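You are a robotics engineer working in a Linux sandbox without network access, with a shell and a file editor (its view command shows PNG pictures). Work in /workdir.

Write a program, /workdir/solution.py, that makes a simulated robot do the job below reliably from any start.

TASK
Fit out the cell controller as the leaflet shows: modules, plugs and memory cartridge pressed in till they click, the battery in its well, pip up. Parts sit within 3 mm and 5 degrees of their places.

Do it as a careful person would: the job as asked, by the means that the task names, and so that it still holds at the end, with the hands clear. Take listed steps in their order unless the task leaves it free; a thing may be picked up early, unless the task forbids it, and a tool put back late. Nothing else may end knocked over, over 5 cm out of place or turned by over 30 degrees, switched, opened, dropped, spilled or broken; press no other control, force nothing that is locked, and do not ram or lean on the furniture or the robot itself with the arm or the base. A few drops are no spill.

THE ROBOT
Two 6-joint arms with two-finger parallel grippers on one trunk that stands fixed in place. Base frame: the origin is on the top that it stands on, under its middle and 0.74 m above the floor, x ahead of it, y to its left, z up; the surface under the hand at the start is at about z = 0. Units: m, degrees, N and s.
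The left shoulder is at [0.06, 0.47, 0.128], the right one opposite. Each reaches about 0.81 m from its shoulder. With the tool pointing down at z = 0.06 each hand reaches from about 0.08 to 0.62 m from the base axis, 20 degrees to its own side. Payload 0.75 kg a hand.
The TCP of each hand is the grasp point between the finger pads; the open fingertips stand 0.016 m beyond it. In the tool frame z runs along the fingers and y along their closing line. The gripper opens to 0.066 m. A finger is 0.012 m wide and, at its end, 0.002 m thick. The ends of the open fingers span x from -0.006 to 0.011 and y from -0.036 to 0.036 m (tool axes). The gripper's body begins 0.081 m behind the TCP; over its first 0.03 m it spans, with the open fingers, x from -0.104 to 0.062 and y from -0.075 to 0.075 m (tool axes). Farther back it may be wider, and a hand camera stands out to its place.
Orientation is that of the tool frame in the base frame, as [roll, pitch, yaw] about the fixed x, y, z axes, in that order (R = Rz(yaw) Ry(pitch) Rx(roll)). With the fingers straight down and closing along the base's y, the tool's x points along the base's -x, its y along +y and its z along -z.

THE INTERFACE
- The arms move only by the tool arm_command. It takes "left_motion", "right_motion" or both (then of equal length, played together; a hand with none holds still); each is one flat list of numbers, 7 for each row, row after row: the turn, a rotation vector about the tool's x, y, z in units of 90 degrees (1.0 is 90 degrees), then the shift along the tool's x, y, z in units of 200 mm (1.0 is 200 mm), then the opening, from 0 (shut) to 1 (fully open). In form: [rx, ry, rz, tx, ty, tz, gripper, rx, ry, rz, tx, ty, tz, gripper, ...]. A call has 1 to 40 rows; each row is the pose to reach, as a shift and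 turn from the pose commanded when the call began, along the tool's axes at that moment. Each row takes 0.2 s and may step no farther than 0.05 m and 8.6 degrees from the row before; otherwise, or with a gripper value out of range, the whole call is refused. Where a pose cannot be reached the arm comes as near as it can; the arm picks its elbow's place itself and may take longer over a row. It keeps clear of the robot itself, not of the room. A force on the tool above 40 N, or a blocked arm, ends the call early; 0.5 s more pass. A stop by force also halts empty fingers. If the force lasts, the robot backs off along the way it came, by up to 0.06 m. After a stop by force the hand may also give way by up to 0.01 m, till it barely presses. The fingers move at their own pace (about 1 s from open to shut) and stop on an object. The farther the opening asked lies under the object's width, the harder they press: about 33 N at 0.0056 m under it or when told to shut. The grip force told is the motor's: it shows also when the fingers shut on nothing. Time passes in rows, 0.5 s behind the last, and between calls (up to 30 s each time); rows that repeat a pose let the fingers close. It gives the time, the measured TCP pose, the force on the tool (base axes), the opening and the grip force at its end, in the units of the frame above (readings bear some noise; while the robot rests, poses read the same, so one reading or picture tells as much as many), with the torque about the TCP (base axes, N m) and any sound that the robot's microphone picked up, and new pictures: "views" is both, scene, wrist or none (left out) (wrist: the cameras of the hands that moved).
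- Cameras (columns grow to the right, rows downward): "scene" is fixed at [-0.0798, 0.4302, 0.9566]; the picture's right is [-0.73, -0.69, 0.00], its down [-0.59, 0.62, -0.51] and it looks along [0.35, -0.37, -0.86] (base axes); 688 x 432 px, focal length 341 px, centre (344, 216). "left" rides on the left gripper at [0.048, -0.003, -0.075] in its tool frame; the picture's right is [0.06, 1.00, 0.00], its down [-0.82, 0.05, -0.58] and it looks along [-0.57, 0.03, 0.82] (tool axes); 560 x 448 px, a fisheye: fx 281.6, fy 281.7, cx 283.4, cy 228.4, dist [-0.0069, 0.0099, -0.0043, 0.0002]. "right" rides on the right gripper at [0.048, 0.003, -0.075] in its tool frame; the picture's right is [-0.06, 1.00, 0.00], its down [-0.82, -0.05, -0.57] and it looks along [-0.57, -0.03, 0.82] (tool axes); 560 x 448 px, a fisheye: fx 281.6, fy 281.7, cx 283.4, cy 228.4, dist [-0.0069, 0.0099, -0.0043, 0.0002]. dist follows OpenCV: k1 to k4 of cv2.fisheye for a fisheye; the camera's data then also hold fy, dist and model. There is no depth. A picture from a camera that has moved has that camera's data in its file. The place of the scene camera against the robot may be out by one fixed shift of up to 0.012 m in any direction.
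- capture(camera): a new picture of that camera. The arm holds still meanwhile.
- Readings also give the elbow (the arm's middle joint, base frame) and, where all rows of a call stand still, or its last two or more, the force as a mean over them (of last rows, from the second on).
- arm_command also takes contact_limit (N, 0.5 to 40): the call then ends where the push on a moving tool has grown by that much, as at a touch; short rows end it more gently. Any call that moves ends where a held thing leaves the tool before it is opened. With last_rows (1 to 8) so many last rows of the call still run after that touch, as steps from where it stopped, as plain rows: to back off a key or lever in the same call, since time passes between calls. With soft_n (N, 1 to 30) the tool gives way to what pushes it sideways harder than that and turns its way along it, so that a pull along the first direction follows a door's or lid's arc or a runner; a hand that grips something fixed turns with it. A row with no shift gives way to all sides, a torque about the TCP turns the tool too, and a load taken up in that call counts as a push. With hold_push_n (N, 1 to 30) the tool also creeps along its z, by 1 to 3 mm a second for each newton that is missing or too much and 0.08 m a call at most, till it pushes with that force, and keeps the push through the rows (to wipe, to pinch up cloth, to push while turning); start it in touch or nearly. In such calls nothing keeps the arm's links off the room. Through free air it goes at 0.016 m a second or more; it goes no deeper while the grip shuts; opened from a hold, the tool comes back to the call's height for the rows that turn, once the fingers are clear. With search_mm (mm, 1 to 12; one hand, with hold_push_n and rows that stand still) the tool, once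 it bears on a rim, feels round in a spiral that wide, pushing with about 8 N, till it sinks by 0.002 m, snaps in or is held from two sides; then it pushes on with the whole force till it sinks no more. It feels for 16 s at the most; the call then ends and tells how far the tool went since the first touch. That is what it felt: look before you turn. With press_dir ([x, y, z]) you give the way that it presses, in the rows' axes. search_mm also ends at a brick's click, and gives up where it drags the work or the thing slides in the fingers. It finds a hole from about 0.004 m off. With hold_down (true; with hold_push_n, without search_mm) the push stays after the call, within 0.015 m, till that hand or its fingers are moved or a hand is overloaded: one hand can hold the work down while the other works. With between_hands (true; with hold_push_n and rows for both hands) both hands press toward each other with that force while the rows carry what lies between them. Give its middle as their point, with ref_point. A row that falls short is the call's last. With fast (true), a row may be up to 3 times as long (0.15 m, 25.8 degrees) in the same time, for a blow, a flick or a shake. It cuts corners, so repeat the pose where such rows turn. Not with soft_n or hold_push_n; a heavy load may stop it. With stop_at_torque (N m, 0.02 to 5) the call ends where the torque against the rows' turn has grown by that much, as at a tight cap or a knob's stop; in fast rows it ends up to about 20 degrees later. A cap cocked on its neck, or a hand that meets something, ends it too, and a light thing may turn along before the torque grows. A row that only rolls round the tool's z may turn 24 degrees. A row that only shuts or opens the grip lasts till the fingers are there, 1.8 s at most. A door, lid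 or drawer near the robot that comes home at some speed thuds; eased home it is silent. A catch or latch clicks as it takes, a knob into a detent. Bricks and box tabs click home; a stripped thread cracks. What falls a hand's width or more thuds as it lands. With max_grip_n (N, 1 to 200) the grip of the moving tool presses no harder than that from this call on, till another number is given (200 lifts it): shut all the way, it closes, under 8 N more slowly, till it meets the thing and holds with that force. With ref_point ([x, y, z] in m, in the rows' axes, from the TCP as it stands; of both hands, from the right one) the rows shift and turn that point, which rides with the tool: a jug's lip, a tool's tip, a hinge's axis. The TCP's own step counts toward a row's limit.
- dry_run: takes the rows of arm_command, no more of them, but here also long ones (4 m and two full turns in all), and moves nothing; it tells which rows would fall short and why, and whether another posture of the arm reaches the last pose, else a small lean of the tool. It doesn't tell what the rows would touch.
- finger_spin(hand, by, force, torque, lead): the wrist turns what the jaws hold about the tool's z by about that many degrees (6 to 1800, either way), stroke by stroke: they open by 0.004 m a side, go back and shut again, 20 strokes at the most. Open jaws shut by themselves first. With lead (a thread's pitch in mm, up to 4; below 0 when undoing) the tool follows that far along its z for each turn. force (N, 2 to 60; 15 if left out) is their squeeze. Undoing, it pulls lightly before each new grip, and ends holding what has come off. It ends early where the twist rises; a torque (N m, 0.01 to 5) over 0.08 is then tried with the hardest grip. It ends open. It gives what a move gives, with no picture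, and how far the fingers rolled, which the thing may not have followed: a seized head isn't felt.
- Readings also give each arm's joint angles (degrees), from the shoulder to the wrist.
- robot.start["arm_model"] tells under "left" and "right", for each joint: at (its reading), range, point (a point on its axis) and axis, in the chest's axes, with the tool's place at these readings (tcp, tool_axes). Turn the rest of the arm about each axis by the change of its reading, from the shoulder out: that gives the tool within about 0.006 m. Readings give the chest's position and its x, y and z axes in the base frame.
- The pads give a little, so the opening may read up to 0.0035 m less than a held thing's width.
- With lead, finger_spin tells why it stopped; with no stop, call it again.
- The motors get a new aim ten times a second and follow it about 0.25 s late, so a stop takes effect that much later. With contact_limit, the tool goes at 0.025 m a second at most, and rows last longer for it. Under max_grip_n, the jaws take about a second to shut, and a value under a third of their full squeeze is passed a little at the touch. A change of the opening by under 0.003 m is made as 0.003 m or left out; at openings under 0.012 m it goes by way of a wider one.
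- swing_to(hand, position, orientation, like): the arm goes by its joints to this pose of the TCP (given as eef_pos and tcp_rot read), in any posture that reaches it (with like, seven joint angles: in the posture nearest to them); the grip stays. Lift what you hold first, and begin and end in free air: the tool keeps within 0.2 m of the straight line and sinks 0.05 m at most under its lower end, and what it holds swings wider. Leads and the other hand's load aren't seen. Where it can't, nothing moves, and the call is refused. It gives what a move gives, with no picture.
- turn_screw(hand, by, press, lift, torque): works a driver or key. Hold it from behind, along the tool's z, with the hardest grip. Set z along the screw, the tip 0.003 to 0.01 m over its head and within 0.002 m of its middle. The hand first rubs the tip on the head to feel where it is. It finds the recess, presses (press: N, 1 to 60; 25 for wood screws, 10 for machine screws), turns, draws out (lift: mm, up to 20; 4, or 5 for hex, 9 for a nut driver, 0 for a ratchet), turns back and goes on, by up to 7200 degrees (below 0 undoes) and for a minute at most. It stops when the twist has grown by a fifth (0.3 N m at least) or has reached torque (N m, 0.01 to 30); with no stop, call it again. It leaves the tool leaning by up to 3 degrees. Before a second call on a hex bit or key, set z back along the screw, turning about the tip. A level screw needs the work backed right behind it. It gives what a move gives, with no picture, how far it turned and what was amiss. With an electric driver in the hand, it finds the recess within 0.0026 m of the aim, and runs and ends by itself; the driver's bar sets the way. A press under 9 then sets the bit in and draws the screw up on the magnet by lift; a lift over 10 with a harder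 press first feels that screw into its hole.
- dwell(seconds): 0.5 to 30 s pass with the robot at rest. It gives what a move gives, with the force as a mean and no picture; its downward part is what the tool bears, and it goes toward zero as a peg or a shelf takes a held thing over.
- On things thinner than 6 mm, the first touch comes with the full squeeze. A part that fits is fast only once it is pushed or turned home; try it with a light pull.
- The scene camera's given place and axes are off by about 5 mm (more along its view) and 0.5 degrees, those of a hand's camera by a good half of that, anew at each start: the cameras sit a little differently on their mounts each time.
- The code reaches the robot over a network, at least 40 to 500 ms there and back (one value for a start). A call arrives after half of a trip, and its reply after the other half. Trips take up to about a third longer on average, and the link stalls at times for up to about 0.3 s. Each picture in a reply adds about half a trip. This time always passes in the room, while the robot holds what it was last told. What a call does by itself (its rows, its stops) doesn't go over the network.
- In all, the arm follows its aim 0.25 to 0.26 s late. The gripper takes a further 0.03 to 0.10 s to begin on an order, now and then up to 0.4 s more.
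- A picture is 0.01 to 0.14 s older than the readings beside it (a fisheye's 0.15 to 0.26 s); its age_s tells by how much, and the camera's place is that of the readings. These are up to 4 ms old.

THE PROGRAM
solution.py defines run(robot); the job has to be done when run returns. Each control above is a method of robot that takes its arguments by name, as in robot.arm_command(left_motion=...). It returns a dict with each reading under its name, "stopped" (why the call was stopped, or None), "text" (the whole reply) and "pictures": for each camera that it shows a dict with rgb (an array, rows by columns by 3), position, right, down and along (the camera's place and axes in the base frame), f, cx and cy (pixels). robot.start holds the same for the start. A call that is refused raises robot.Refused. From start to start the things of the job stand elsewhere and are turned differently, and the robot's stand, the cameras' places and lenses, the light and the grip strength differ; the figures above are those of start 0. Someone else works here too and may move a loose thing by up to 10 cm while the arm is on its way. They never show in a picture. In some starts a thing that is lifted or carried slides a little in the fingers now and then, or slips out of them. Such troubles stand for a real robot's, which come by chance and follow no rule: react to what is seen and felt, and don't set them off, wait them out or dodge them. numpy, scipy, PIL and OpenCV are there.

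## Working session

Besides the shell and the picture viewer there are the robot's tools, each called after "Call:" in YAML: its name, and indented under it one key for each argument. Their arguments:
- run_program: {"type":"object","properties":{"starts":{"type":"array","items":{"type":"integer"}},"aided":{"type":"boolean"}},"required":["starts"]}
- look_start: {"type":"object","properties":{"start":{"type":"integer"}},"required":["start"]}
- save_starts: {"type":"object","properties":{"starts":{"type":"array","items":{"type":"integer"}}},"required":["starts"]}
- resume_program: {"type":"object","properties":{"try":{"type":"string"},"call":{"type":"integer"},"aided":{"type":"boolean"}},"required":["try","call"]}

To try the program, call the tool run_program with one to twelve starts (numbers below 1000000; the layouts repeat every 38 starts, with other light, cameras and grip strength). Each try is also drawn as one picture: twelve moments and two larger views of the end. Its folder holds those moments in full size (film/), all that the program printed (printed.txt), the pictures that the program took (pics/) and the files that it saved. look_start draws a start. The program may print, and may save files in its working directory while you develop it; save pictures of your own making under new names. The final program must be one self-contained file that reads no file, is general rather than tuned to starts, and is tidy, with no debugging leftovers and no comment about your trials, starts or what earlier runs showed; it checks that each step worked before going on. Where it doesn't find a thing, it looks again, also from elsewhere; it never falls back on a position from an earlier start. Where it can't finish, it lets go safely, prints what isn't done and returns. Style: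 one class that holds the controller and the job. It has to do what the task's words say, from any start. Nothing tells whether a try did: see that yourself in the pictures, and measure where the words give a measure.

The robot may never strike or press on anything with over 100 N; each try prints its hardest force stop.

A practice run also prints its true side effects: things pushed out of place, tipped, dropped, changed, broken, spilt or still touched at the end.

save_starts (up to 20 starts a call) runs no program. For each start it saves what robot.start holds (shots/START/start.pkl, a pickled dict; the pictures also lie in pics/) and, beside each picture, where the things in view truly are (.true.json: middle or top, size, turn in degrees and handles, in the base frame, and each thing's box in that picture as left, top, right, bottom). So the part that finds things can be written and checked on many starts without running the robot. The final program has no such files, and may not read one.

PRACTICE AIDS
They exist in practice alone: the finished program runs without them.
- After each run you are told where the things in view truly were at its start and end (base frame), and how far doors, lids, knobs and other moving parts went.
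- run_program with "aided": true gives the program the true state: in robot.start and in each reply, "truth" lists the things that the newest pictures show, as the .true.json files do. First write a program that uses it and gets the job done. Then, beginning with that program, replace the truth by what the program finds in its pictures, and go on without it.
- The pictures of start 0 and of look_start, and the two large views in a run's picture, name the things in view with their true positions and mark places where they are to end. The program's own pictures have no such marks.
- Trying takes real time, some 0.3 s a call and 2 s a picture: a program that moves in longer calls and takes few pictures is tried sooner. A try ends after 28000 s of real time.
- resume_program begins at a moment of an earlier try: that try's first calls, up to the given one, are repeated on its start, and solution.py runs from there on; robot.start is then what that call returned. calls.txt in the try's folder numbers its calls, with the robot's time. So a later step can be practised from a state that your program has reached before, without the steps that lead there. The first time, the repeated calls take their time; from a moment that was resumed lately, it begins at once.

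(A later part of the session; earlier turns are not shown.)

```bash
cd /workdir; cat src/e_find.py src/e_hunt.py
```

```text
    # ---------------------------------------------------------------- looking round

    def viewpoints(self, hand, target, distances, leans, bearings=(-180, 180), count=200):
        """Tool poses from which the camera sees the target."""
        pick = self.random.uniform
        for _ in range(count):
            axes = turn(Z, pick(*bearings)) @ turn(Y, pick(*leans)) @ turn(Z, pick(-180, 180)) @ DOWN
            ray = unit(np.array([pick(-0.25, 0.05), pick(-0.1, 0.1), 1]))
            yield pose(target - axes @ (pick(*distances) * ray + self.lens(hand)[:3, 3]), axes)

    def look_from(self, hand, poses, value=lambda q: 0, gap=0.015):
        """Goes to the best of the poses that is clear, and gives the picture from there."""
        obstacles = self.obstacles(hand)
        postures = [q for q in (self.joints_for(hand, T) for T in poses) if self.slack(hand, q) > 0]
        for q in sorted(postures, key=lambda q: abs(q - self.joints(hand)).max() / 100 + (self.slack(hand, q) < 0.3) - value(q)):
            if min(self.clearance(hand, q, obstacles)) > gap:
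                self.take_turn(hand)
                self.widen(hand, 0.066)
                path = self.route(hand, self.joints(hand), q, obstacles)
                if path is not None and self.accepted(hand, path):
                    self.require(self.follow(hand, path, views="wrist"))
                    return self.picture(hand)
        return None

    def look_at(self, place, distances, leans, bearings):
        """A picture of that place, by the hand that is best placed for it."""
        hands = sorted(HANDS, key=lambda h: np.linalg.norm(place - SHOULDER[h]) - 0.15 * (h == self.working))
        return next(filter(None, (self.look_from(h, self.viewpoints(h, place, distances, leans, bearings)) for h in hands)), None)

    def find_leaflet(self, views):
        """Fits the rim of the leaflet's white face to the pictures; tells whether its foot and a side were seen."""
        rim = outline(-210, 210, 4, 300, 0, step=20)
        probes = apply(LEAFLET_FACE, rim[:, :3] + np.array([4, 12, 30, -4, -12, -30])[:, None, None] * MM * rim[:, 6:9])
        mean, deviation = np.array([self.rack[0, 3] + 0.3, self.rack[1, 3], -90]), np.array([0.08, 0.12, 12])
        for view in views:
            self.colours(view)
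            view["white"] = np.clip((view["tint"] @ (1, -1, 0) - 0.05) / 0.07, 0, 1) * (view["tint"][..., 2] > -0.35)
        for _ in range(6):
            tries = mean + deviation * self.random.normal(size=(1000, 3))
            points = np.array([apply(pose((x, y, 0), turn(Z, yaw)), probes) for x, y, yaw in tries])
            scores = 0
            for view in views:
                pixels = self.project(view, apply(inv(self.camera(view)), points))
                white, shown = self.look_up(view["white"], pixels), self.look_up(view["open"], pixels)
                scores = scores + ((white[:, :3] - white[:, 3:]) * shown[:, :3] * shown[:, 3:]).mean(1)
            best = np.argsort(-scores.sum(1))[:15]
            mean, deviation = tries[best].mean(0), 1.2 * tries[best].std(0)
        foot, left, right = [scores[best[0], rim[:, 6:9] @ inward > 0.9].mean() for inward in (Y, X, -X)]
        self.note("leaflet", mean, foot, left, right)  #D
        if foot > 0.5 and left + right > 0.5:
            self.leaflet = pose((*mean[:2], 0), turn(Z, mean[2]))
        return self.leaflet is not None

    def sight_rack(self, view):
        """Finds the rack in the picture, and calibrates on it."""
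        camera = self.camera(view)
        if self.rack is None:
            T, information, score = self.search_rack(view, inv(camera) @ pose((0.24, 0, 0), turn(Z, -90)), 0.16, 3)
        else:
            T, information, score = self.search_rack(view, inv(camera) @ self.rack, 0.05, 2)
        self.note("rack %.2f" % score, score and self.rack is not None and to_twist(T @ inv(self.rack) @ camera) / TWIST_UNIT)  #D
        if score < 0.52:
            return False
        if self.rack is None:
            self.rack = pose((camera @ T)[:3, 3] * (1, 1, 0), turn(Z, heading((camera @ T)[:3, 0])))
        self.calibrate(view, T, information)
        return True

    def find_workplace(self):
        """Finds the rack and the leaflet from well back, where the hands have room in any case."""
        for hand in HANDS:
            self.require(self.slide(hand, pose((0.22, self.tool(hand)[1, 3], 0.27), self.tool(hand)[:3, :3]), 1.0))
        views = []
        for hand, pitch, yaw in (("left", 0, 0), ("left", 6, -22), ("left", 12, 15), ("left", -15, 0),
                                 ("right", 0, 0), ("right", 6, 22), ("right", 12, -15), ("right", -15, 0)):
            self.take_turn(hand)
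            place = (0.19, 0.17 * SHOULDER[hand][1], 0.25)
            self.travel(hand, pose(place, turn(Z, yaw) @ turn(Y, -pitch) @ DOWN), views="wrist")
            view = self.picture(hand)
            if self.sight_rack(view):
                views.append(view)
                if len(views) > 1 and self.find_leaflet(views):
                    return
        raise Trouble("the rack and the leaflet are not to be seen")

    def calibrate_arm(self, hand):
        """Looks at the rack from the postures that tell most about the arm's errors."""
        weight = np.linalg.inv(spread([0.7, 0.7, 0.7, 0.2, 0.2, 0.2]))

        def gain(q):
            J = self.camera_rates(hand, q)[1]
            return np.linalg.slogdet(np.eye(6) + weight @ J @ self.covariance @ J.T)[1]

        target, good = apply(self.rack, np.array([0.03, -0.01, 0.02])), 0
        for _ in range(16):
            view = self.look_from(hand, self.viewpoints(hand, target, (0.18, 0.3), (0, 40), count=300), gain, 0.03)
            good += view is not None and self.sight_rack(view)
            if good == 8:
                return
        if good < 4:
            raise Trouble(f"the {hand} camera does not see the rack")

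    def missing(self):
        return [name for name in PARTS if name not in self.where and name != self.load]

    def lose(self, name, place, fallen=False):
        self.note("lost", name, place)  #D
        self.where.pop(name, None)
        self.inspected.discard(name)
        self.last_seen[name] = place
        if fallen:
            self.fallen.add(name)
            self.tumbled.add(name)

    def rests(self, name, doubting=False):
        """The ways in which to expect a part to rest."""
        if doubting or name in self.tumbled:
            return ("upright", "side", "head") if "battery" in name else tuple(RESTS)
        if name in self.where:
            up = self.where[name][2, :3]
            return (max(RESTS, key=lambda rest: RESTS[rest][2] @ (abs(up[0]), abs(up[1]), up[2])),)
        return ("upright",) if "battery" in name else ("side", "upright") if name in self.last_seen else ("side",)

    def free_ground(self, view, ignore, stride):
        """The points on the table that a grid of pixels looks at, and which of them no known thing hides."""
        eye, (height, width) = self.camera(view)[:3, 3], view["open"].shape
        ground = self.on_level(view, np.mgrid[:width:stride, :height:stride].T + stride / 2 - 1, 0)
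        rays = ground + np.linspace(0.1, 0.9, 16)[:, None, None, None] ** 2 * (eye - ground)
        return ground, (self.distance(rays, self.obstacles(view["hand"], ignore)).min(0) > 0.003) & self.on_table(ground)

    def patches(self, view, sought):
        """Colours, places and sizes of the patches that nothing but a sought part accounts for."""
        eye = self.camera(view)[:3, 3]
        free = cv2.resize(np.uint8(self.free_ground(view, sought, 4)[1]), view["open"].shape[::-1], interpolation=cv2.INTER_NEAREST)
        for tone in list(COLOURS)[1:]:
            mask = cv2.morphologyEx(free * (self.colours(view)[tone] > 0.5), cv2.MORPH_OPEN, np.ones((3, 3)))
            _, _, stats, centres = cv2.connectedComponentsWithStats(mask)
            for area, place in zip(stats[1:, 4], self.on_level(view, centres[1:], 0.015)):
                far = np.linalg.norm(place - eye)
                if far < 0.48:
                    yield tone, place, np.sqrt(area) * far / view["f"]

    def spot(self, view, sought, names, doubting):
        """Clues to the named ones of the sought parts in the picture: weight (over one is sure), name and pose."""
        for tone, place, size in self.patches(view, sought):
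            for name in names:
                bulk, colour = np.cbrt(np.prod(2 * HALF[name])), PARTS[name][1]
                if tone == (colour if colour in COLOURS else "grey") and 0.4 < size / bulk < 1.7:
                    reach = (0.6 if "module" in name and tone != "grey" else 0.4) * bulk
                    T, merit, verdict = self.recognise(view, name, place, reach, self.rests(name, doubting))
                    if merit > 1.1 and (verdict > 2 or "module" not in name):
                        yield merit - 0.43 + 0.06 * (min(verdict, 8) - 4) * ("module" in name), name, T

    def weigh(self, clues, sought):
        """Gives each sought part the place of its best clue that no better one claims; tells which parts stay in doubt."""
        chosen = {}
        for weight, name, T in sorted(clues, key=lambda clue: -clue[0] - 0.4 * ("module" in clue[1])):
            if name not in chosen and not any(np.all(abs(apply(inv(near), T[:3, 3])) < HALF[other] + HALF[name][0])
                                              for other, (_, near) in chosen.items()):
                chosen[name] = weight, T
        self.where = {name: T for name, T in self.where.items() if name not in sought}
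        self.where.update({name: T for name, (_, T) in chosen.items()})
        return [name for name in sought if name not in chosen or chosen[name][0] < 1]

    def look_over(self, points, interest):
        """Takes a picture that shows much of what is of interest at those points; gives it, and the points that it shows."""
        sides = {hand: interest * (np.linalg.norm(points - SHOULDER[hand], axis=1) < 0.56) for hand in HANDS}
        hand = max(HANDS, key=lambda h: sides[h].sum() * (2.5 if h == self.working else 1))
        optics = dict(self.robot.start["pictures"][hand], hand=hand, width=0.066)
        mask = self.unhidden(optics)

        def shown(q):
            local = apply(inv(self.tool(hand, q) @ self.lens(hand)), points)
            return self.look_up(mask, self.project(optics, local)) * (np.linalg.norm(local, axis=1) < 0.4)

        targets = self.random.choice(points, 40, p=sides[hand] / sides[hand].sum())
        poses = [T for target in targets for T in self.viewpoints(hand, target, (0.2, 0.32), (0, 40), count=8)]
        view = self.look_from(hand, poses, lambda q: 6 * interest @ shown(q) / sides[hand].sum(), 0.025)
        return view, shown(self.joints(hand))

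    def survey(self):
        """Looks over the table till each part has a place; most where one has gone missing or is in doubt."""
        points = np.array([(x, y, 0.01) for x in np.arange(-0.06, 0.7, 0.04) for y in np.arange(-0.6, 0.61, 0.04)])
        points = points[self.on_table(points) & (self.distance(points, self.obstacles(self.working, PARTS)) > 0.01)]
        unseen = np.exp(-(np.linalg.norm(points - (0.25, 0, 0), axis=1) / 0.6) ** 4)
        sought = doubtful = self.missing()
        clues, patience = [], 3 + len(sought)
        for count in range(36):
            if count == 22 and self.missing():
                self.inspected.clear()
                sought = doubtful = [name for name in PARTS if name not in self.fitted]
            hints = [(self.where[name][:3, 3], 0.04) if name in self.where else (self.last_seen[name], 0.13)
                     for name in doubtful if name in self.where or name in self.last_seen]
            interest = unseen * (bool(self.missing()) + 1e-6 + sum(
                40 * np.exp(-(np.linalg.norm((points - place)[:, :2], axis=1) / radius) ** 2) for place, radius in hints))
            view, shown = self.look_over(points, interest)
            if view is not None:
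                unseen[shown] *= 0.2
                clues += self.spot(view, sought, doubtful, count >= patience)
                doubtful = self.weigh(clues, sought)
                self.note("survey", count, "doubt", doubtful, "missing", self.missing())  #D
            if not doubtful or (count >= patience and not self.missing()):
                [self.note_pose("spot", name, self.where[name]) for name in sought]  #D
                return
        for name in self.missing():
            self.lose(name, self.last_seen.get(name, self.rack[:3, 3]), True)
        if self.missing():
            raise Trouble("not found: " + ", ".join(self.missing()))

    def review(self, view):
        """Gives up the loose parts whose places show bare table."""
        bare = cv2.erode(np.uint8(self.colours(view)["table"] > 0.6), np.ones((9, 9)))
        back = inv(self.camera(view))
        for name, T in list(self.where.items()):
            local = apply(back @ T, 0.6 * CORNERS * HALF[name])
            if name not in self.fitted and np.linalg.norm(local[0]) < 0.25 and self.look_up(bare, self.project(view, local)).all():
                self.lose(name, T[:3, 3])

    def inspect(self, name):
        """Looks at a part closely, till it is sure where the part lies and which end is its top."""
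        misses = 0
        for count in range(7):
            T = self.where[name]
            telling = T[:3, 0 if "cartridge" in name else 2]
            bearing = heading(telling) + 180 * (count % 2)
            bearings = (-180, 180) if count % 3 == 2 or abs(telling[2]) > 0.5 else (bearing - 35, bearing + 35)
            view = self.look_at(T[:3, 3], (0.15, 0.21), (20 + 3 * count, 40 + 3 * count), bearings)
            if view is None:
                continue
            self.review(view)
            if self.missing():
                return
            seen, merit, verdict = self.recognise(view, name, T[:3, 3], 0.02, self.rests(name, misses > 1))
            self.note_pose("inspect %.2f %.1f" % (merit, verdict), name, seen)  #D
            if merit < 1.1 or verdict < -1:
                misses += 1
                continue
            agrees = seen[:3, 2] @ T[:3, 2] > 0.9
            self.where[name] = seen @ HALF_TURN if agrees and seen[:3, 1] @ T[:3, 1] < 0 else seen
            if verdict > (2.5 if "module" in name else 0.8) and merit > 1.5 - 0.3 * agrees - 0.03 * count:
                self.inspected.add(name)
                return
        self.lose(name, self.where[name][:3, 3], True)
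        raise Trouble("it cannot be made out")

    # ---------------------------------------------------------------- a part that has fallen

    def scenery(self):
        """The things that are known to stand on the table, as boxes: pose, bounds and colour."""
        things = [(self.rack, bounds, "rack") for bounds in self.rack_model()[1]]
        things += [(self.rack, box(-139.5, 139.5, -55.2, 50.2, 0, 3), "plate"), (self.rack, box(-115, 115, -30, 30, 0, RACK_FLOOR), "rack")]
        things += [(self.rack, box(x - width / 2, x + width / 2, -39, -30, 22, 22.5), label if label in COLOURS else "grey")
                   for x, width, label in zip(SLOTS.values(), SLOT_WIDTHS, LABELS)]
        things += [(T, np.array([corners.min(0), corners.max(0)]), tone)
                   for name, T in self.where.items() for tone, corners in self.layers(name) if tone]
        if "processor module" in self.fitted:
            things.append((self.where["processor module"], box(-22, 22, -26, 26, 28, 29.5), "dark"))
        return things

    def relief(self):
        """A map, by the millimetre, of the heights below which a fallen part cannot lie, and above which nothing bears it."""
        heights = np.zeros((1600, 1200), np.float32)
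        shapes = [apply(T, bounds.mean(0) + CORNERS * (bounds[1] - bounds[0]) / 2) for T, bounds, _ in self.scenery()]
        for corners in sorted(shapes, key=lambda c: c[:, 2].max()):
            cv2.fillConvexPoly(heights, cv2.convexHull(np.int32(corners[:, :2] / MM + MAP_ORIGIN)), corners[:, 2].max())
        sockets = 0.01 * (heights > 0.06)
        return np.stack([cv2.erode(heights, np.ones((7, 7))) - sockets - 0.002, cv2.dilate(heights, np.ones((11, 11))) + 0.004], -1)

    def surprise(self, view, name):
        """How much better than the known things each colour of the part explains a pixel; and where the pixel's ray ends."""
        maps, eye = self.colours(view), self.camera(view)[:3, 3]
        ground, free = self.free_ground(view, self.missing(), 2)
        share, tones = np.ones(free.shape), np.where(free, "table", "anything")
        for T, bounds, tone in self.scenery():
            spans = (bounds[:, None, None] - apply(inv(T), eye)) / ((ground - eye) @ T[:3, :3] + 1e-9)
            enter = spans.min(0).max(-1)
            hit = (enter > 0) & (enter < np.minimum(share, spans.max(0).min(-1)))
            share[hit], tones[hit] = enter[hit], tone
        explained = np.max([cv2.dilate(np.uint8(tones == tone), np.ones((3, 3))) * maps.get(tone, view["open"])[::2, ::2]
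                            for tone in np.unique(tones)], 0)
        gains = [cv2.blur(np.float32(maps[tone][::2, ::2] - explained), (3, 3)) for tone, _ in self.layers(name) if tone]
        return np.stack([gains[0], gains[-1], share * np.linalg.norm(ground - eye, axis=-1)], -1), unit(ground - eye)

    def presence(self, views, name, places, axes):
        """For each pose of the part, the share of its surface that shows where nothing else explains the pictures."""
        normals, points = np.trunc(SURFACE) / HALF[name], SURFACE * HALF[name]
        capped = points[:, 2] > HALF[name][2] - PARTS[name][2] * MM
        total = 0
        for view in views:
            back = inv(self.camera(view))
            turned = np.swapaxes(back[:3, :3] @ axes, 1, 2)
            local = points @ turned + apply(back, places)[:, None]
            far = np.linalg.norm(local, axis=-1)
            facing = np.maximum(-((normals @ turned) * local).sum(-1) / far, 0)
            body, cap, behind = np.moveaxis(self.look_up(view["surprise"][0], self.project(view, local) / 2), -1, 0)
            total = total + (facing * (far < behind + 0.002) * np.where(capped, cap, body)).sum(1)
        return 4 * total / abs(normals).sum() / len(views)

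    def supported(self, relief, name, places, axes):
        """The places, raised or lowered so that the part neither floats nor reaches into anything."""
        points = np.vstack([SURFACE, CORNERS]) * HALF[name] @ np.swapaxes(axes, 1, 2)
        limits = (self.look_up(relief, (points + places[:, None])[..., :2] / MM + MAP_ORIGIN) - points[..., 2:]).max(1)
        return np.c_[places[:, :2], np.clip(places[:, 2], *limits.T)]

    def gather(self, views, name, relief, count=400):
        """Lets random poses of the part climb to where the pictures show it; gives their presence and them, the best first."""
        size, seeds, odds = np.linalg.norm(HALF[name]), [], []
        for view in views:
            maps, rays = view["surprise"]
            far = maps[..., 2] - size * self.random.uniform(0.5, 3, maps.shape[:2])
            seeds.append(self.camera(view)[:3, 3] + (far[..., None] * rays).reshape(-1, 3))
            near = np.exp(-np.linalg.norm((seeds[-1] - self.last_seen[name])[:, :2], axis=1) / 0.08)
            odds.append((np.maximum(maps[..., 1], 0) ** 4 * far ** 2 * (far < 0.45)).ravel() * near + 1e-20)
        places = self.random.choice(np.vstack(seeds), 10 * count, p=np.hstack(odds) / np.sum(odds))
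        axes = Rotation.from_quat(self.random.normal(size=(len(places), 4))).as_matrix()
        places = self.supported(relief, name, places, axes)
        scores = self.presence(views, name, places, axes)
        for step in np.geomspace(0.4, 0.04, 70):
            best = np.argsort(-scores)[:int(count * (step / 0.4) ** 0.5)]
            scores, places, axes = scores[best], places[best], axes[best]
            turned = Rotation.from_rotvec(step * self.random.normal(size=places.shape)).as_matrix() @ axes
            moved = self.supported(relief, name, places + 0.5 * step * size * self.random.normal(size=places.shape), turned)
            tried = self.presence(views, name, moved, turned)
            better = tried > scores
            scores[better], places[better], axes[better] = tried[better], moved[better], turned[better]
        return [(scores[i], pose(places[i], axes[i])) for i in np.argsort(-scores)]

    def fit_free(self, views, name, T, sigmas):
        """Refines a part's pose by its edges in one picture after the other; gives the pose and each share of edges met."""
        covariance, scores = spread(sigmas), []
        hiding = [(self.rack, self.rack_model()[1])] + [(place, np.array([(-HALF[other], HALF[other])]))
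                                                        for other, place in self.where.items()
                                                        if other != name and np.linalg.norm((place - T)[:3, 3]) < 0.12]
        for view in views:
            camera, solids = self.camera(view), [(inv(T) @ place, boxes) for place, boxes in hiding]
            seen, information, score = self.fit(view, inv(camera) @ T, lambda eye: self.part_edges(name, eye), solids, covariance, 20)
            T, scores = camera @ seen, scores + [score]
            covariance = np.linalg.inv(np.linalg.inv(covariance) + information / 3) + spread([0.6, 0.6, 0.6, 0.5, 0.5, 0.5])
        return T, np.array(scores)

    def pin_down(self, views, name, relief, poses):
        """The pose near one of those that agrees best with the pictures: its merit, the share of it that edges give, and it."""
        size, found = np.linalg.norm(HALF[name]) / MM, []
        for T in poses:
            T, scores = self.fit_free(2 * views, name, T, [1 + size / 25] * 3 + [6] * 3)
            places, axes, scores = T[None, :3, 3], T[None, :3, :3], scores[len(views):]
            afloat = np.linalg.norm(self.supported(relief, name, places, axes) - places)
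            edges = (scores.sum() + 0.3) / (np.count_nonzero(scores) + 1) - afloat / 0.02
            found.append((edges + self.presence(views, name, places, axes)[0], edges, T))
        return max(found, key=lambda f: f[0])

    def locate(self, views, name, relief, found):
        """What pin_down gives for the poses found and for the part's seat, and then for turns of the best."""
        seat = self.rack @ self.seat_of(name)
        poses = [T for _, T in found[:12] + found[12::8]]
        poses += [pose(np.r_[self.random.normal(size=2) * 0.002 * i, 0.008]) @ seat for i in range(4)]
        best = self.pin_down(views, name, relief, poses)
        T = best[2]
        poses = [T @ pose(axes=axes) for axes in Rotation.create_group("O").as_matrix() if axes[:, 0].sum() > 0]
        poses += [T @ from_twist(self.random.normal(size=6) * TWIST_UNIT * (2, 2, 2, 9, 9, 9)) for _ in range(8)]
        merit, edges, T = max(best, self.pin_down(views, name, relief, poses + [pose(T[:3, 3], levelled(T[:3, :3]))]), key=lambda f: f[0])
        alike = [T @ pose(axes=turn(axis, 180)) for axis in (Z, X, Y)[:1 if "module" in name else 3]]
        return merit, edges, max([T] + alike, key=lambda U: np.sum(U[:3, :3] * seat[:3, :3] * (1, 1, 2)))

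    def perched(self, name):
        """Whether a part rests on something else than the bare table."""
        T = self.where[name]
        return abs(T[2, :3]).max() < 0.985 or T[2, 3] - abs(T[2, :3]) @ HALF[name] > 0.0035

    def hunt(self, name):
        """Looks from all round for a part that may have come to rest anyhow, near where it was last seen."""
        place, views, relief = self.last_seen[name] * (1, 1, 0.4), [], self.relief()
        for count in range(10):
            view = self.look_at(place, (0.15, 0.24), (25, 55), (100 * count - 35, 100 * count + 35))
            if view is None:
                continue
            self.review(view)
            views = views[-4:] + [dict(view, surprise=self.surprise(view, name))]
            found = self.gather(views, name, relief)
            self.note_pose("gather %.2f" % found[0][0], name, found[0][1])  #D
            if found[0][0] > 0.15:
                place = found[0][1][:3, 3]
            elif count > 4:
                place = self.last_seen[name] * (1, 1, 0) + 0.08 * turn(Z, 137 * count)[:, 0]
            if len(views) > 3:
                merit, edges, T = self.locate(views, name, relief, found)
                self.note_pose("hunt %.2f %.2f" % (merit, edges), name, T)  #D
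                if edges > 0.6 - 0.008 * count and merit > max(edges + 0.04, 1.2 - 0.11 * count):
                    self.where[name] = T
                    if not self.perched(name):
                        axes = levelled(T[:3, :3])
                        self.where[name] = pose((*T[:2, 3], abs(axes[2]) @ HALF[name]), axes)
                    break
        self.fallen.discard(name)
```

```bash
cd /workdir; cat src/f_plan.py
```

```text
    # ---------------------------------------------------------------- choosing grips and places

    @staticmethod
    def seat_of(name):
        """Where a part belongs, in the rack's frame."""
        module, x, y, z, yaw = SEATS[name]
        return pose(np.array([SLOTS[module] + x, y, z]) * MM, turn(Z, yaw))

    @staticmethod
    def grip_at(name, T, across, tilt):
        """The tool pose that takes a part across that direction; with a positive tilt the camera side is up."""
        up = unit(Z - across[2] * across)
        level = np.c_[np.cross(up, across), across, -up]
        axes = level @ turn(Y, tilt)
        depth = 0.008
        for face in (-up, np.sign(tilt) * level[:, 0])[:1 + (tilt in TURNING_TILTS)]:
            extent = abs(face @ T[:3, :3]) @ HALF[name]
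            depth = min(depth, (extent - 0.0032 - 0.0047 * abs(axes[:, 0] @ face)) / (axes[:, 2] @ face))
        if tilt == 0 and T[2, 2] > 0.9:
            depth = GRIP_DEPTH[name.split()[-1]] * MM - HALF[name][2]
        return pose(T[:3, 3] + (depth - 0.016) * axes[:, 2] - 0.002 * axes[:, 0], axes)

    @staticmethod
    def gap(name, grip):
        """The width of the part between the fingers; grip: the part in the tool's frame."""
        return 2 * HALF[name][np.argmax(abs(grip[1, :3]))]

    @staticmethod
    def squared(name, grip):
        """The grip once the fingers have turned the part parallel to their pads, and centred it."""
        axis = np.argmax(abs(grip[1, :3]))
        if "battery" in name and axis < 2:
            across = unit(Y - grip[1, 2] * grip[:3, 2])
        else:
            across = grip[:3, axis] * np.sign(grip[1, axis])
        turned = pose(axes=swing(across, Y)) @ grip
        return pose(-turned[1, 3] * Y) @ turned

    def span(self, name, grip):
        """The opening with which to come down to a grip."""
        skew = np.linalg.norm(to_twist(grip @ inv(self.squared(name, grip)))[3:])
        return min(self.gap(name, grip) + 0.014 + 0.03 * skew, 0.066)

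    @staticmethod
    def hover(name, T, tool):
        """The tool pose above a grip, with the fingertips clear of the part."""
        top = T[2, 3] + abs(T[2, :3]) @ HALF[name]
        return pose((top + 0.018 - apply(tool, 0.016 * Z)[2]) * Z) @ tool

    def ease(self, hand, tool, obstacles, width, rise=0.04, room=0.014):
        """How well the hand can come down to that pose: over nought if it can, one if with room to spare."""
        postures = [self.joints_for(hand, pose(up * Z) @ tool) for up in (0, rise)]
        slack = min(self.slack(hand, q) for q in postures)
        if slack < 0:
            return -1
        beside, below = np.min([self.clearance(hand, q, obstacles, width) for q in postures], 0)
        return -1 if below < 0 else min(1, slack, beside / room)

    def grips(self, name, T, tilts, skews=(0,)):
        """Tool poses that take a part at T, each with its tilt."""
        if "battery" in name and abs(T[2, 2]) > 0.9:
            directions = [T[:3, :3] @ turn(Z, angle)[:, 0] for angle in range(0, 360, 30)]
        elif "battery" in name:
            directions = [sign * axis for axis in (np.cross(Z, T[:3, 2]), T[:3, 2]) for sign in (-1, 1) if abs(axis[2]) < 0.3]
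        else:
            directions = [sign * T[:3, axis] for axis in range(3) for sign in (-1, 1) if abs(T[2, axis]) < 0.65]
        return [(self.grip_at(name, T, turn(Z, skew) @ unit(across), tilt), tilt)
                for across in directions for tilt in tilts for skew in skews]

    def plain_grips(self, name, T):
        """Grips for taking a part elsewhere: the tool pose, and the axes in which it is set down."""
        return [(tool, levelled(T[:3, :3])) for tool, _ in self.grips(name, T, (0, 20, -20, -40))]

    def odd_grips(self, name, T):
        """Grips for a part in a corner: askew, far tilted, or near one end."""
        skew, found = 10 if "module" in name else 22, []
        for tool, _ in self.grips(name, T, (0, 20, 40, -20, -40, -52), (0, skew, -skew)):
            along = unit(np.cross(Z, tool[:3, 1]))
            spare = max(HALF[name][np.argmax(abs(along @ T[:3, :3]))] - 0.009, 0)
            found += [(pose(shift * along) @ tool, levelled(T[:3, :3])) for shift in {-spare, 0, spare}]
        return found

    def shallow_grips(self, name, T):
        """Grips for a part that lies low between other things: by what stands out of it towards the hand."""
        found = []
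        for tool, axes in self.plain_grips(name, T) + self.odd_grips(name, T)[::2]:
            depth = abs(tool[:3, 2] @ T[:3, :3]) @ HALF[name] + 0.016 - (inv(tool) @ T)[2, 3]
            found.append((tool @ pose(-max(depth - 0.4 * abs(tool[:3, 2] @ T[:3, :3]) @ HALF[name] - 0.004, 0) * Z), axes))
        return found

    def turning_grips(self, name, T):
        """Grips with which a part can be set down a quarter turn nearer to upright."""
        turned = [(tool, turn(tool[:3, 1], -90 * np.sign(tilt)) @ T[:3, :3]) for tool, tilt in self.grips(name, T, TURNING_TILTS)]
        return [(tool, axes) for tool, axes in turned if axes[2, 2] > T[2, 2] + 0.5]

    def open_grips(self, name, T, grips):
        """Those of the grips that a hand can take, the easiest first: ease, hand, tool pose and axes."""
        found = []
        for hand in HANDS:
            obstacles = self.obstacles(hand, (name,))
            for tool, axes in grips:
                failures = sum(side == hand and np.allclose(old, tool, atol=0.2) and np.allclose(old[:, 3], tool[:, 3], atol=0.012)
                               for side, old in self.tried)
                ease = self.ease(hand, tool, obstacles, self.span(name, inv(tool) @ T))
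                found.append((ease * 0.6 ** failures, hand, tool, axes))
        return sorted((grip for grip in found if grip[0] > 0), key=lambda grip: 0.2 * grip[2][2, 2] - grip[0])

    def fitting_grips(self, name, T):
        """The ways in which a part at T can be taken and fitted: ease, hand, tool pose and the pose at its seat."""
        seat, round_part = self.rack @ self.seat_of(name), "battery" in name
        grips = [(tool, None) for tool, _ in self.grips(name, T, (0,)) if round_part or abs(tool[:3, 1] @ T[:3, 1]) > 0.9]
        for ease, hand, tool, _ in self.open_grips(name, T, grips if T[2, 2] > 0.9 else []):
            grip = inv(tool) @ T
            goals = [pose(seat[:3, 3], turn(Z, angle) @ seat[:3, :3] @ DOWN @ grip[:3, :3]) for angle in (0, 180)]
            for goal in goals if round_part else [seat]:
                obstacles, width = self.obstacles(hand, (name,)), self.gap(name, grip) + 0.006
                reach = self.ease(hand, pose(0.002 * Z) @ goal @ inv(grip), obstacles, width, 0.08, 1e-6)
                if reach > 0:
                    yield min(ease, 0.3 + 0.7 * reach), hand, tool, goal

    def moves_left(self, name, T):
        """A rough count of the moves that a part at T needs before it can be fitted."""
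        away = np.linalg.norm((self.rack @ self.seat_of(name) - T)[:2, 3])
        grips = self.fitting_grips(name, T) if T[2, 2] > 0.9 else self.open_grips(name, T, self.turning_grips(name, T))
        ease = max((grip[0] for grip in grips), default=0)
        return 2 * (1 - T[2, 2]) + (1 - ease if ease > 0.25 else 1.5) + away

    def places(self, name, hand, grip, axes):
        """The best poses on the table for setting down a part held by that grip, turned about z from axes; with their costs."""
        obstacles, near = self.obstacles(hand, (name,)), self.rack @ self.seat_of(name)
        spots = near[:3, 3] * (1, 1, 0) + self.random.normal(size=(1500, 3)) * (0.14, 0.2, 0) + abs(axes[2]) @ HALF[name] * Z
        radius, found = np.linalg.norm((abs(axes) @ HALF[name])[:2]) + 0.015, []
        for spot in spots[self.on_table(spots, 0.1) & (self.distance(spots, obstacles) > radius)]:
            T = pose(spot, turn(Z, self.random.uniform(0, 360)) @ axes)
            ease = self.ease(hand, T @ inv(grip), obstacles, self.span(name, grip))
            if ease > 0.3:
                found.append((0.5 * (1 - ease) + self.moves_left(name, T), T))
                if len(found) == 60:
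                    break
        return sorted(found, key=lambda place: place[0])[:4]

    def moves(self, name, grips, count):
        """Ways to set a part down elsewhere with the easiest of those grips, the best first: hand, tool pose and goal."""
        T, found = self.where[name], []
        grips = self.open_grips(name, T, grips)
        for hand in HANDS:
            for ease, _, tool, axes in [grip for grip in grips if grip[1] == hand][:count]:
                for cost, goal in self.places(name, hand, self.squared(name, inv(tool) @ T), axes):
                    way = 0.3 * np.linalg.norm((goal - T)[:2, 3]) + 0.1 * (hand != self.working)
                    found.append((cost + way + 0.5 * (1 - ease) + 0.3 * tool[2, 2], hand, tool, goal))
        return [move[1:] for move in sorted(found, key=lambda move: move[0])]

    def first_feasible(self, name, moves):
        """The first move for which the hand has a way to the grip, and on to the goal, that the robot accepts."""
        T, ways = self.where[name], {}
        for hand, tool, goal in moves:
            obstacles, above = self.obstacles(hand, (name,)), self.hover(name, T, tool)
            key, end = (hand, tool.tobytes()), goal @ inv(self.squared(name, inv(tool) @ T))
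            if ways.get(key, []) is None:
                continue
            self.take_turn(hand)
            there = self.route(hand, self.joints(hand), self.joints_for(hand, above), obstacles)
            if key not in ways:
                ways[key] = there if there is not None and self.accepted(hand, [*there, *self.line(hand, above, tool)]) else None
            if ways[key] is not None and there is not None:
                over = pose(0.07 * Z) @ end
                onward = self.route(hand, there[-1], self.joints_for(hand, over), obstacles)
                if onward is not None and self.accepted(hand, [*there[::3], *onward, *self.line(hand, over, end)]):
                    return hand, tool, goal
        return None

    def plan(self, name):
        """The hand, grip and goal that bring a part into its seat, or nearer to being fitted; and whether it is the seat."""
        T = self.where[name]
        kinds = [(self.plain_grips, 2), (self.odd_grips, 8), (self.shallow_grips, 8)]
        if not self.perched(name):
            move = self.first_feasible(name, [grip[1:] for grip in sorted(self.fitting_grips(name, T), key=lambda grip: -grip[0])])
            if move:
                return *move, True
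            kinds.insert(0, (self.turning_grips, 2))
        for grips, count in kinds:
            move = self.first_feasible(name, self.moves(name, grips(name, T), count))
            if move:
                return *move, False
        raise Trouble("no grip is free")
```

```bash
cd /workdir; cat src/g_work.py
```

```text
    # ---------------------------------------------------------------- taking and setting down

    def sight_part(self, view, name):
        """Corrects the place of a part that the hand hovers over."""
        before = self.where[name]
        self.review(view)
        if self.missing():
            raise Trouble("something has been moved")
        if self.perched(name):
            T, edges = self.fit_free([view], name, before, [1.2, 1.2, 1.2, 1.5, 1.5, 1.5])
            self.note_pose("hover %.2f" % edges, name, T)  #D
            if edges < 0.3:
                self.lose(name, before[:3, 3], True)
                raise Trouble("it does not lie as it did")
            return
        score, T = self.match(view, name, [before], 0.012)[0]
        T, edges = max((self.fit_lying(view, name, start, 2.5) for start in (before, T)), key=lambda f: f[1])
        self.note_pose("hover %.2f %.2f" % (score, edges), name, T)  #D
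        if edges < (0.3 if "battery" in name else 0.45) or score + edges < 0.75:
            self.inspected.discard(name)
            raise Trouble("it does not lie as it did")
        self.where[name] = T
        "module" in name and T[2, 2] > 0.9 and self.note("lettering %.2f" % self.lettering(view, T))  #D
        if "module" in name and T[2, 2] > 0.9 and self.lettering(view, T) < -0.4:
            self.where[name] = T @ HALF_TURN
            raise Trouble("it faces the other way")

    def pick(self, hand, name, tool, goal):
        """Takes a part, after a last look at it from above the grip."""
        grip, perched = inv(tool) @ self.where[name], self.perched(name)
        width, span = self.gap(name, grip), self.span(name, grip)
        self.tried.append((hand, tool))
        self.widen(hand, span)
        self.travel(hand, self.hover(name, self.where[name], tool), views="wrist")
        for _ in range(3):
            self.sight_part(self.picture(hand), name)
            tool = self.where[name] @ inv(grip)
            above = self.hover(name, self.where[name], tool)
            if np.linalg.norm(to_twist(inv(self.tool(hand)) @ above) / TWIST_UNIT) < 4:
                break
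            self.require(self.slide(hand, above, views="wrist"))
        lower = pose(-0.008 * Z) @ above
        self.follow(hand, self.line(hand, self.tool(hand), lower, 3) + self.line(hand, lower, tool)[1:], 0.35)
        self.note("down", to_twist(inv(tool) @ self.tool(hand)) / TWIST_UNIT)  #D
        there = self.catch_up(hand, tool)
        self.note("caught", to_twist(inv(tool) @ self.tool(hand)) / TWIST_UNIT)  #D
        if there:
            self.set_fingers(hand, 0, views="wrist")
            self.note("shut", self.reply[hand + "_grip_width"], width)  #D
        if not there or abs(self.reply[hand + "_grip_width"] - width + 0.001) > 0.0035:
            self.set_fingers(hand, span)
            self.slide(hand, above)
            self.inspected.discard(name)
            if perched:
                self.lose(name, self.where[name][:3, 3], True)
            raise Trouble("the grip has missed")
        self.first_grip = self.grip = self.squared(name, inv(self.tool(hand)) @ self.where[name])
        self.load, self.refuge = name, self.where.pop(name)
        if perched:
            self.refuge = goal
        sigmas = [2, 0.6, 2, 0.4, 5, 0.4] if perched else [1.5, 0.6, 0.5, 0.4, 0.5, 0.4]
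        self.grip_score, self.first_grip = self.fit_held(self.picture(hand), self.grip, sigmas)
        self.note("closed %.2f" % self.grip_score, (self.first_grip - self.grip)[:3, 3] / MM)  #D
        self.require(self.slide(hand, pose(0.04 * Z) @ tool, views="wrist"))
        self.check_grip(hand)

    def holding(self, hand):
        return self.reply[hand + "_grip_width"] > self.gap(self.load, self.grip) - 0.006

    def pinch(self, hand):
        """The frame between the fingertips whose z points down, in the tool's frame."""
        return pose(0.012 * Z, swing(Z, unit(-self.tool(hand)[2, :3] * (1, 0, 1))))

    def fit_held(self, view, grip, sigmas):
        """Fits the held part to the picture, with sigmas along the axes of the pinch; gives the score and the grip."""
        lens, whole = self.lens(view["hand"]), dict(view, open=self.unhidden(view, False))
        seen, _, score = self.fit(whole, inv(lens) @ grip, lambda eye: self.part_edges(self.load, eye), [],
                                  spread(sigmas, inv(grip) @ self.pinch(view["hand"])), 30)
        return score, lens @ seen

    def measure_grip(self, hand):
        """Checks that the part is still held, and sees how it sits in the fingers; gives the picture."""
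        view = self.picture(hand)
        if not self.holding(hand):
            raise Trouble("it has slipped out")
        score, self.grip = self.fit_held(view, self.first_grip, [0.5, 0.3, 0.6, 0.2, 0.6, 0.2])
        gain = 0  #D
        if score < self.grip_score - 0.08:
            pinch = self.pinch(hand)
            slides = [pinch @ pose(shift * Z, turn(Y, angle)) @ inv(pinch) @ self.first_grip
                      for shift in np.arange(-0.005, 0.006 + HALF[self.load][2], 0.005) for angle in (-24, -12, 0, 12, 24)]
            fits = [self.fit_held(view, grip, [0.7, 0.3, 2, 0.3, 4, 0.3]) for grip in slides]
            fits = [(edges - 0.35 * np.linalg.norm(to_twist(inv(self.first_grip) @ grip)[3:]), grip) for edges, grip in fits]
            fits = [(score + 0.15, self.grip)] + sorted(fits, key=lambda f: -f[0])[:5]
            merits = [edges + 0.5 * self.match(view, self.load, [self.tool(hand) @ grip], 0)[0][0] for edges, grip in fits]
            self.grip = fits[np.argmax(merits)][1]
            gain = max(merits[1:]) - merits[0]  #D
        self.note_grip(hand, score, gain)  #D
        return view

    def has_slid(self):
        twist = to_twist(inv(self.first_grip) @ self.grip) / TWIST_UNIT
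        return np.linalg.norm(twist[:3]) > 3 or np.linalg.norm(twist[3:]) > 5

    def check_grip(self, hand):
        """Checks that the part sits in the fingers as it was taken; gives the picture."""
        view = self.measure_grip(hand)
        if self.has_slid():
            raise Trouble("it has slid in the fingers")
        return view

    def hang(self, tool):
        """How far below the table a part that has slid would reach, with the hand there."""
        return max(-apply(tool @ self.grip, CORNERS * HALF[self.load])[:, 2].min(), 0) * self.has_slid()

    def set_down(self, hand, goal, wary=True):
        """Stands the held part on the table; by feel, if it hangs lower than it was taken."""
        name, tool = self.load, pose(-0.0015 * Z) @ goal @ inv(self.first_grip)
        self.travel(hand, pose(max(0.035, self.hang(tool) + 0.015) * Z) @ tool, views="wrist")
        self.measure_grip(hand)
        for rise in [*np.arange(self.hang(tool), 0.002, -0.003), 0]:
            self.slide(hand, pose(rise * Z) @ tool, 0.25)
            lag = self.tool(hand)[2, 3] - tool[2, 3] - rise
            self.note("set", rise / MM, to_twist(inv(tool) @ self.tool(hand)) / TWIST_UNIT, "lag %.1f" % (lag / MM))  #D
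            if lag > 0.004:
                self.relax(hand)
                break
        if not self.holding(hand):
            raise Trouble("it has slipped out")
        if wary and lag > 0.009:
            raise Trouble("something is in the way")
        if self.has_slid() or lag > 0.004:
            self.inspected.discard(name)
        place = (self.tool(hand) @ self.grip)[:3, 3] * (1, 1, 0) + goal[2, 3] * Z
        self.release(hand, pose(place, goal[:3, :3]), 0.014)
        self.require(self.slide(hand, self.hover(name, goal, tool)))

    def release(self, hand, T, play):
        self.set_fingers(hand, self.gap(self.load, self.grip) + play)
        self.where[self.load], self.load = T, None

    def put_back(self, hand):
        """Sets the held part down at its refuge; where that fails, it chooses another one for the next time."""
        try:
            self.set_down(hand, self.refuge, False)
        finally:
            if self.load:
                self.refuge = next((T for _, T in self.places(self.load, hand, self.first_grip, self.refuge[:3, :3])), self.refuge)

    def recover(self):
        """Leaves the working hand empty and clear: a part that it still holds goes back to the table."""
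        hand = self.working
        self.take(self.robot.dwell(seconds=1))
        if self.load and self.holding(hand):
            if self.tool(hand)[2, 3] < 0.12:
                self.slide(hand, pose(0.03 * Z) @ self.tool(hand))
            self.inspected.discard(self.load)
            self.put_back(hand)
        elif self.load:
            name, self.load = self.load, None
            self.lose(name, self.tool(hand)[:3, 3], True)
        self.rise(hand)

    # ---------------------------------------------------------------- fitting

    def fit_assembly(self, view, start, sigmas, names, rack=True):
        """Fits the named parts in their seats, with or without the rack, to the picture; gives what fit gives."""
        rack_edges, boxes = self.rack_model()
        solids = [(pose(), boxes)] + [(self.seat_of(name), np.array([(-HALF[name], HALF[name])]))
                                      for name in {*self.fitted, *names} if "battery" not in name]
        if self.load:
            solids.append((inv(self.lens(view["hand"]) @ start) @ self.grip, np.array([(-HALF[self.load] - MM, HALF[self.load] + MM)])))

        def edges(eye):
            own = [moved_edges(self.seat_of(name), self.part_edges(name, apply(inv(self.seat_of(name)), eye))) for name in names]
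            return np.vstack(own + [rack_edges] * rack)

        return self.fit(view, start, edges, solids, spread(sigmas, pose(apply(inv(start), 0.1 * Z))))

    def sight_seat(self, view, name):
        """The rack's pose as this picture shows it at the seat of that part."""
        camera = self.camera(view)
        seen, _, score = self.fit_assembly(view, inv(camera) @ self.rack, [1.5, 1.5, 1.2, 0.4, 0.4, 0.4], self.fitted)
        self.note("seat %.2f" % score, to_twist(inv(self.rack @ self.seat_of(name)) @ camera @ seen @ self.seat_of(name)) / TWIST_UNIT)  #D
        if "module" not in name:
            seen = self.fit_assembly(view, seen, [0.6, 0.6, 0.2, 0.1, 0.1, 0.5], [SEATS[name][0] + " module"], False)[0]
        return camera @ seen

    def line_up(self, hand, goal, offset):
        """Brings the held part to that offset from its goal by sight; gives the aim that took it there, and the goal as seen."""
        name, aim = self.load, None
        for count in range(8):
            seen = self.sight_seat(self.check_grip(hand), name) @ inv(self.rack) @ goal
            above = pose(offset) @ seen @ inv(self.grip)
            miss = apply(self.tool(hand) @ self.grip, -HALF[name] * Z) - apply(above @ self.grip, -HALF[name] * Z)
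            self.note("miss", miss / MM, self.joints_for(hand, above) - self.joints(hand))  #D
            if aim is None or np.linalg.norm(miss) > 0.004:
                aim = self.joints_for(hand, above)
                way = np.where(self.joints_for(hand, pose(-0.01 * Z) @ above) > aim, 1.0, -1.0)
                over = pose(max(miss[2], 0.004) * Z) @ above
                path = self.line(hand, self.tool(hand), over, 3) + self.line(hand, over, pose(0.003 * Z) @ above)[1:]
                self.require(self.follow(hand, path, 0.4))
            elif np.hypot(*miss[:2]) < (0.6 if "module" in name else 0.25) * MM + 0.07 * MM * count:
                break
            else:
                mended = self.joints_for(hand, pose(miss * (-1, -1, 0)) @ self.tool(hand))
                aim = aim + (mended - self.joints(hand)) / (0.75 + 0.25 * count)
            self.settle(hand, aim, way, views="wrist")
        return aim, seen

    def lower(self, hand, aim, start, depths, force=0):
        """Goes straight down from the joint angles start, which that aim led to, and adds a push."""
        tool = self.tool(hand, start)
        path = [aim - start + self.joints_for(hand, pose(-depth * Z) @ tool) for depth in depths]
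        return self.send(hand, [self.order_for(hand, q, self.way[hand], -force * Z) for q in path + path[-1:]])

    def sink(self, hand, start):
        return self.tool(hand, start)[2, 3] - self.tool(hand)[2, 3]

    def push_home(self, hand, name, aim, start, depth):
        """Pushes harder and harder till the part snaps in, is blocked or the hand has gone too deep; then eases off."""
        for force in range(6, 55, 4):
            snapped = self.snapped
            if snapped and force > 34:
                break
            going = self.lower(hand, aim, start, [depth], force)
            left = depth - self.sink(hand, start)
            self.note("push", force, "%.1f" % (left / MM), self.reply[hand + "_force"], self.snapped)  #D
            if left > 0.0037 and "module" not in name:
                self.snapped = False  # it was the module below
            if not going or snapped or left < -0.003 or (force > 24 and left > 0.0055):
                break
        self.relax(hand)

    def ease_in(self, hand, aim, start, rim, depth):
        """Lowers a loose part step by step till it bears on something; tells whether that is the floor of its well."""
        for step in np.arange(rim, depth + 0.003, 0.002):
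            self.lower(hand, aim, start, [step - 0.001, step] if step > rim else np.linspace(0, rim, 5))
            self.note("ease %.1f %.1f" % ((step - rim) / MM, (self.sink(hand, start) - rim) / MM), self.reply[hand + "_force"])  #D
            if step - self.sink(hand, start) > 0.0025:
                break
        return self.sink(hand, start) > rim + 0.0045

    def plug_in(self, hand, aim, start, rim, depth, bold):
        """Pushes a part home if it has entered its seat, or else if bold; tells whether it may be let go."""
        self.lower(hand, aim, start, np.linspace(0, rim + 0.006, 10))
        self.note("sunk %.1f" % ((self.sink(hand, start) - rim) / MM), self.reply[hand + "_force"])  #D
        if self.sink(hand, start) > rim and hand not in self.adrift:
            self.lower(hand, aim, start, [depth], 3)
        left = depth - self.sink(hand, start)
        self.note("push", 3, "%.1f" % (left / MM), self.reply[hand + "_force"], self.snapped)  #D
        if hand in self.adrift or left > (depth - rim + 0.001 if bold else GUIDED):
            return False
        self.push_home(hand, self.load, aim, start, depth)
        return self.snapped or (left < GUIDED and depth - self.sink(hand, start) < left - 0.002)

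    def insert(self, hand, goal):
        """Puts the held part into its seat and lets go; where it meets the rim, it tries again close by."""
        name, axes = self.load, (goal @ inv(self.grip))[:3, :3]
        entry = (RACK_TOP if "module" in name else MODULE_TOP) * MM + HALF[name][2] - goal[2, 3]
        self.travel(hand, pose((0.066 if "module" in name else entry + 0.025) * Z) @ goal @ inv(self.grip), views="wrist")
        for count, (x, y) in enumerate(((0, 0), (0.8, 0), (-0.8, 0), (0, 0.7), (0, -0.7), (1.6, 0), (-1.6, 0))):
            aim, seen = self.line_up(hand, goal, axes @ (x, y, 0) * MM + (entry + 0.005) * Z)
            start, depth = self.joints(hand), (self.tool(hand) @ self.grip - seen)[2, 3]
            self.snapped = False
            if "battery" in name:
                inside = self.ease_in(hand, aim, start, depth - entry, depth)
            else:
                inside = self.plug_in(hand, aim, start, depth - entry, depth, count > 2)
            if inside:
                self.release(hand, goal, 0.007)
                self.require(self.slide(hand, pose(0.04 * Z) @ self.tool(hand), views="wrist"))
                return
            self.require(self.slide(hand, pose(0.003 * Z) @ self.tool(hand, start), 0.3, views="wrist"))
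        self.recover()
        if "module" not in name and name in self.last_seen and name in self.where:
            self.where[name] = self.where[name] @ HALF_TURN  # it may have turned round while it was out of sight
        raise Trouble("it does not go in")

    def in_seat(self, name):
        """Whether a part stands in its seat so that a push will take it home."""
        T = inv(self.rack @ self.seat_of(name)) @ self.where[name]
        return "battery" not in name and np.all(abs(T[:3, 3]) < (0.003, 0.0035, 0.0088)) and np.diag(T).min() > 0.988

    def press(self, name):
        """Presses on a part in its seat with the shut fingertips; tells whether it has snapped in, or was felt to be down."""
        spot = HALF[name] * Z + PRESSING_SPOTS.get(name, (0, 0, -8) if "module" in name else (0, 0, 0)) * np.array(MM)
        tools = [pose(spot) @ pose(axes=turn(Z, yaw) @ DOWN) @ pose((-0.002, 0, -0.0165)) for yaw in range(0, 360, 90)]
        seat = self.rack @ self.seat_of(name)
        hand, tool = max(((hand, tool) for hand in HANDS for tool in tools), key=lambda way: 0.2 * (way[0] == self.working) + self.ease(
            way[0], seat @ way[1], self.obstacles(way[0], (name,)), 0, room=1e-6))
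        self.take_turn(hand)
        self.travel(hand, pose(0.045 * Z) @ seat @ tool, views="wrist")
        tool = self.sight_seat(self.picture(hand), name) @ self.seat_of(name) @ tool
        self.set_fingers(hand, 0)
        self.require(self.slide(hand, pose(0.032 * Z) @ tool))
        self.require(self.slide(hand, pose(0.022 * Z) @ tool, 0.2))
        start, depth = self.joints(hand), self.tool(hand)[2, 3] - tool[2, 3]
        self.snapped = False
        self.lower(hand, start, start, np.linspace(0, depth, 10))
        self.lower(hand, start, start, [depth], 6)
        left = depth - self.sink(hand, start)
        self.note("felt %.1f" % (left / MM))  #D
        if left < GUIDED:
            self.push_home(hand, name, start, start, depth)
        else:
            self.relax(hand)
        self.require(self.slide(hand, pose(0.045 * Z) @ tool))
        self.set_fingers(hand, 0.066, views="wrist")
        self.where[name] = seat
        return self.snapped or left < 0.0025

    def sits(self, view, name):
        """Whether the picture shows the part in its seat."""
        start = inv(self.camera(view)) @ self.sight_seat(view, name)
        seen, _, edges = self.fit_assembly(view, start, [1, 1, 1.5, 0.3, 0.3, 1], [name], False)
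        miss = (seen @ self.seat_of(name) - start @ self.seat_of(name))[:3, 3]
        score = self.match(view, name, [self.camera(view) @ start @ self.seat_of(name)], 0.001)[0][0]
        self.note("sits %.2f" % edges, inv(start)[:3, :3] @ miss / MM, "match %.2f" % score)  #D
        return edges > 0.5 and np.linalg.norm(miss) < 0.0022 and (score > 0.25 or "battery" not in name)

    def seen_seated(self, name):
        """Whether the part is seen in its seat, from here or else from elsewhere."""
        hand, target = self.working, (self.rack @ self.seat_of(name))[:3, 3]
        views = (self.look_from(hand, self.viewpoints(hand, target, (0.14, 0.18), (10, 40))) if count else self.picture(hand)
                 for count in range(4))
        return any(self.sits(view, name) for view in views if view)

    def confirm(self, name):
        """Makes sure that a part is home: it has snapped in, or else it is both felt and seen to be down in its seat."""
        down = self.snapped or "battery" in name or self.press(name) or self.press(name)
        self.sits(self.picture(self.working), name)  #D
        if not (self.snapped or (down and self.seen_seated(name))):
            self.lose(name, self.where[name][:3, 3], True)
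            raise Trouble("it has not gone home")

    # ---------------------------------------------------------------- the job

    def advance(self, name, may_press):
        """Takes the next step with a part; tells whether that has brought it home."""
        for other in sorted(self.fallen):
            self.hunt(other)
        if self.missing():
            self.survey()
        if may_press and self.in_seat(name):
            self.note("PRESS", name)  #D
            self.snapped = False
        elif name in self.inspected or self.perched(name):
            hand, tool, goal, fitting = self.plan(name)
            self.note("PLAN", name, hand, "tilt %.0f" % np.degrees(np.arcsin(tool[2, 0])), self.where[name][:2, 3], goal[:3, 3], round(goal[2, 2]), fitting)  #D
            self.pick(hand, name, tool, goal)
            if not fitting:
                self.set_down(hand, goal)
                return False
            self.insert(hand, goal)
        else:
            self.inspect(name)
            return False
        self.confirm(name)
        return True

    def install(self, name):
        """Brings one part into its seat, by way of as many grips as it takes."""
        self.tried, troubles, trouble = [], 0, ""
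        for _ in range(60):
            try:
                if trouble:
                    self.recover()
                if self.advance(name, "not gone home" not in trouble):
                    self.fitted.append(name)
                    self.note_pose("DONE", name, self.where[name])  #D
                    return
                trouble = ""
            except (Trouble, self.robot.Refused) as reason:
                trouble = str(reason)
                self.note("TROUBLE", name, trouble)  #D
                troubles += 5 if "not found" in trouble else 0 if self.load else 1
                if troubles > 12:
                    raise
                if troubles % 3 == 0 and not self.load and not self.fallen:
                    for other in set(self.where) - set(self.fitted):
                        self.lose(other, self.where[other][:3, 3], self.perched(other))
        raise Trouble("it cannot be brought to its seat")

    def finish(self):
        """Lets go safely and takes the hands clear."""
        for _ in range(3):
            try:
                self.recover()
                self.park()
                return
            except (Trouble, self.robot.Refused):
                continue

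    def work(self):
        try:
            self.find_workplace()
            for hand in sorted(HANDS, key=lambda h: h != self.working):
                self.calibrate_arm(hand)
            for name in PARTS:
                self.install(name)
        except (Trouble, self.robot.Refused) as trouble:
            print(f"Stopped, since {trouble}.")
        self.finish()
        left = [name for name in PARTS if name not in self.fitted]
        print("Not fitted: " + ", ".join(left) if left else "All parts are fitted.")


def run(robot):
    Fitter(robot).work()
```

View /workdir/start0/pics/000_scene.png

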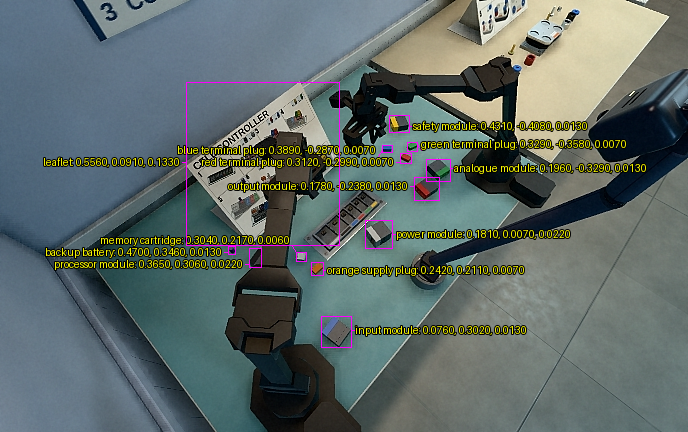

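```bash
cd /workdir; ls tmp | grep -i -E "leaf|lf" | head -20; ls runs | tail -5; ls runs/031* | head -20
```

```text
031_start192
031_start193
031_start194
031_start195
031_start196
runs/031_start187:
calls.txt
data.pkl
film
film.png
log.txt
pics
printed.txt
solution.py

runs/031_start188:
calls.txt
data.pkl
film
film.png
log.txt
pics
printed.txt
solution.py
```

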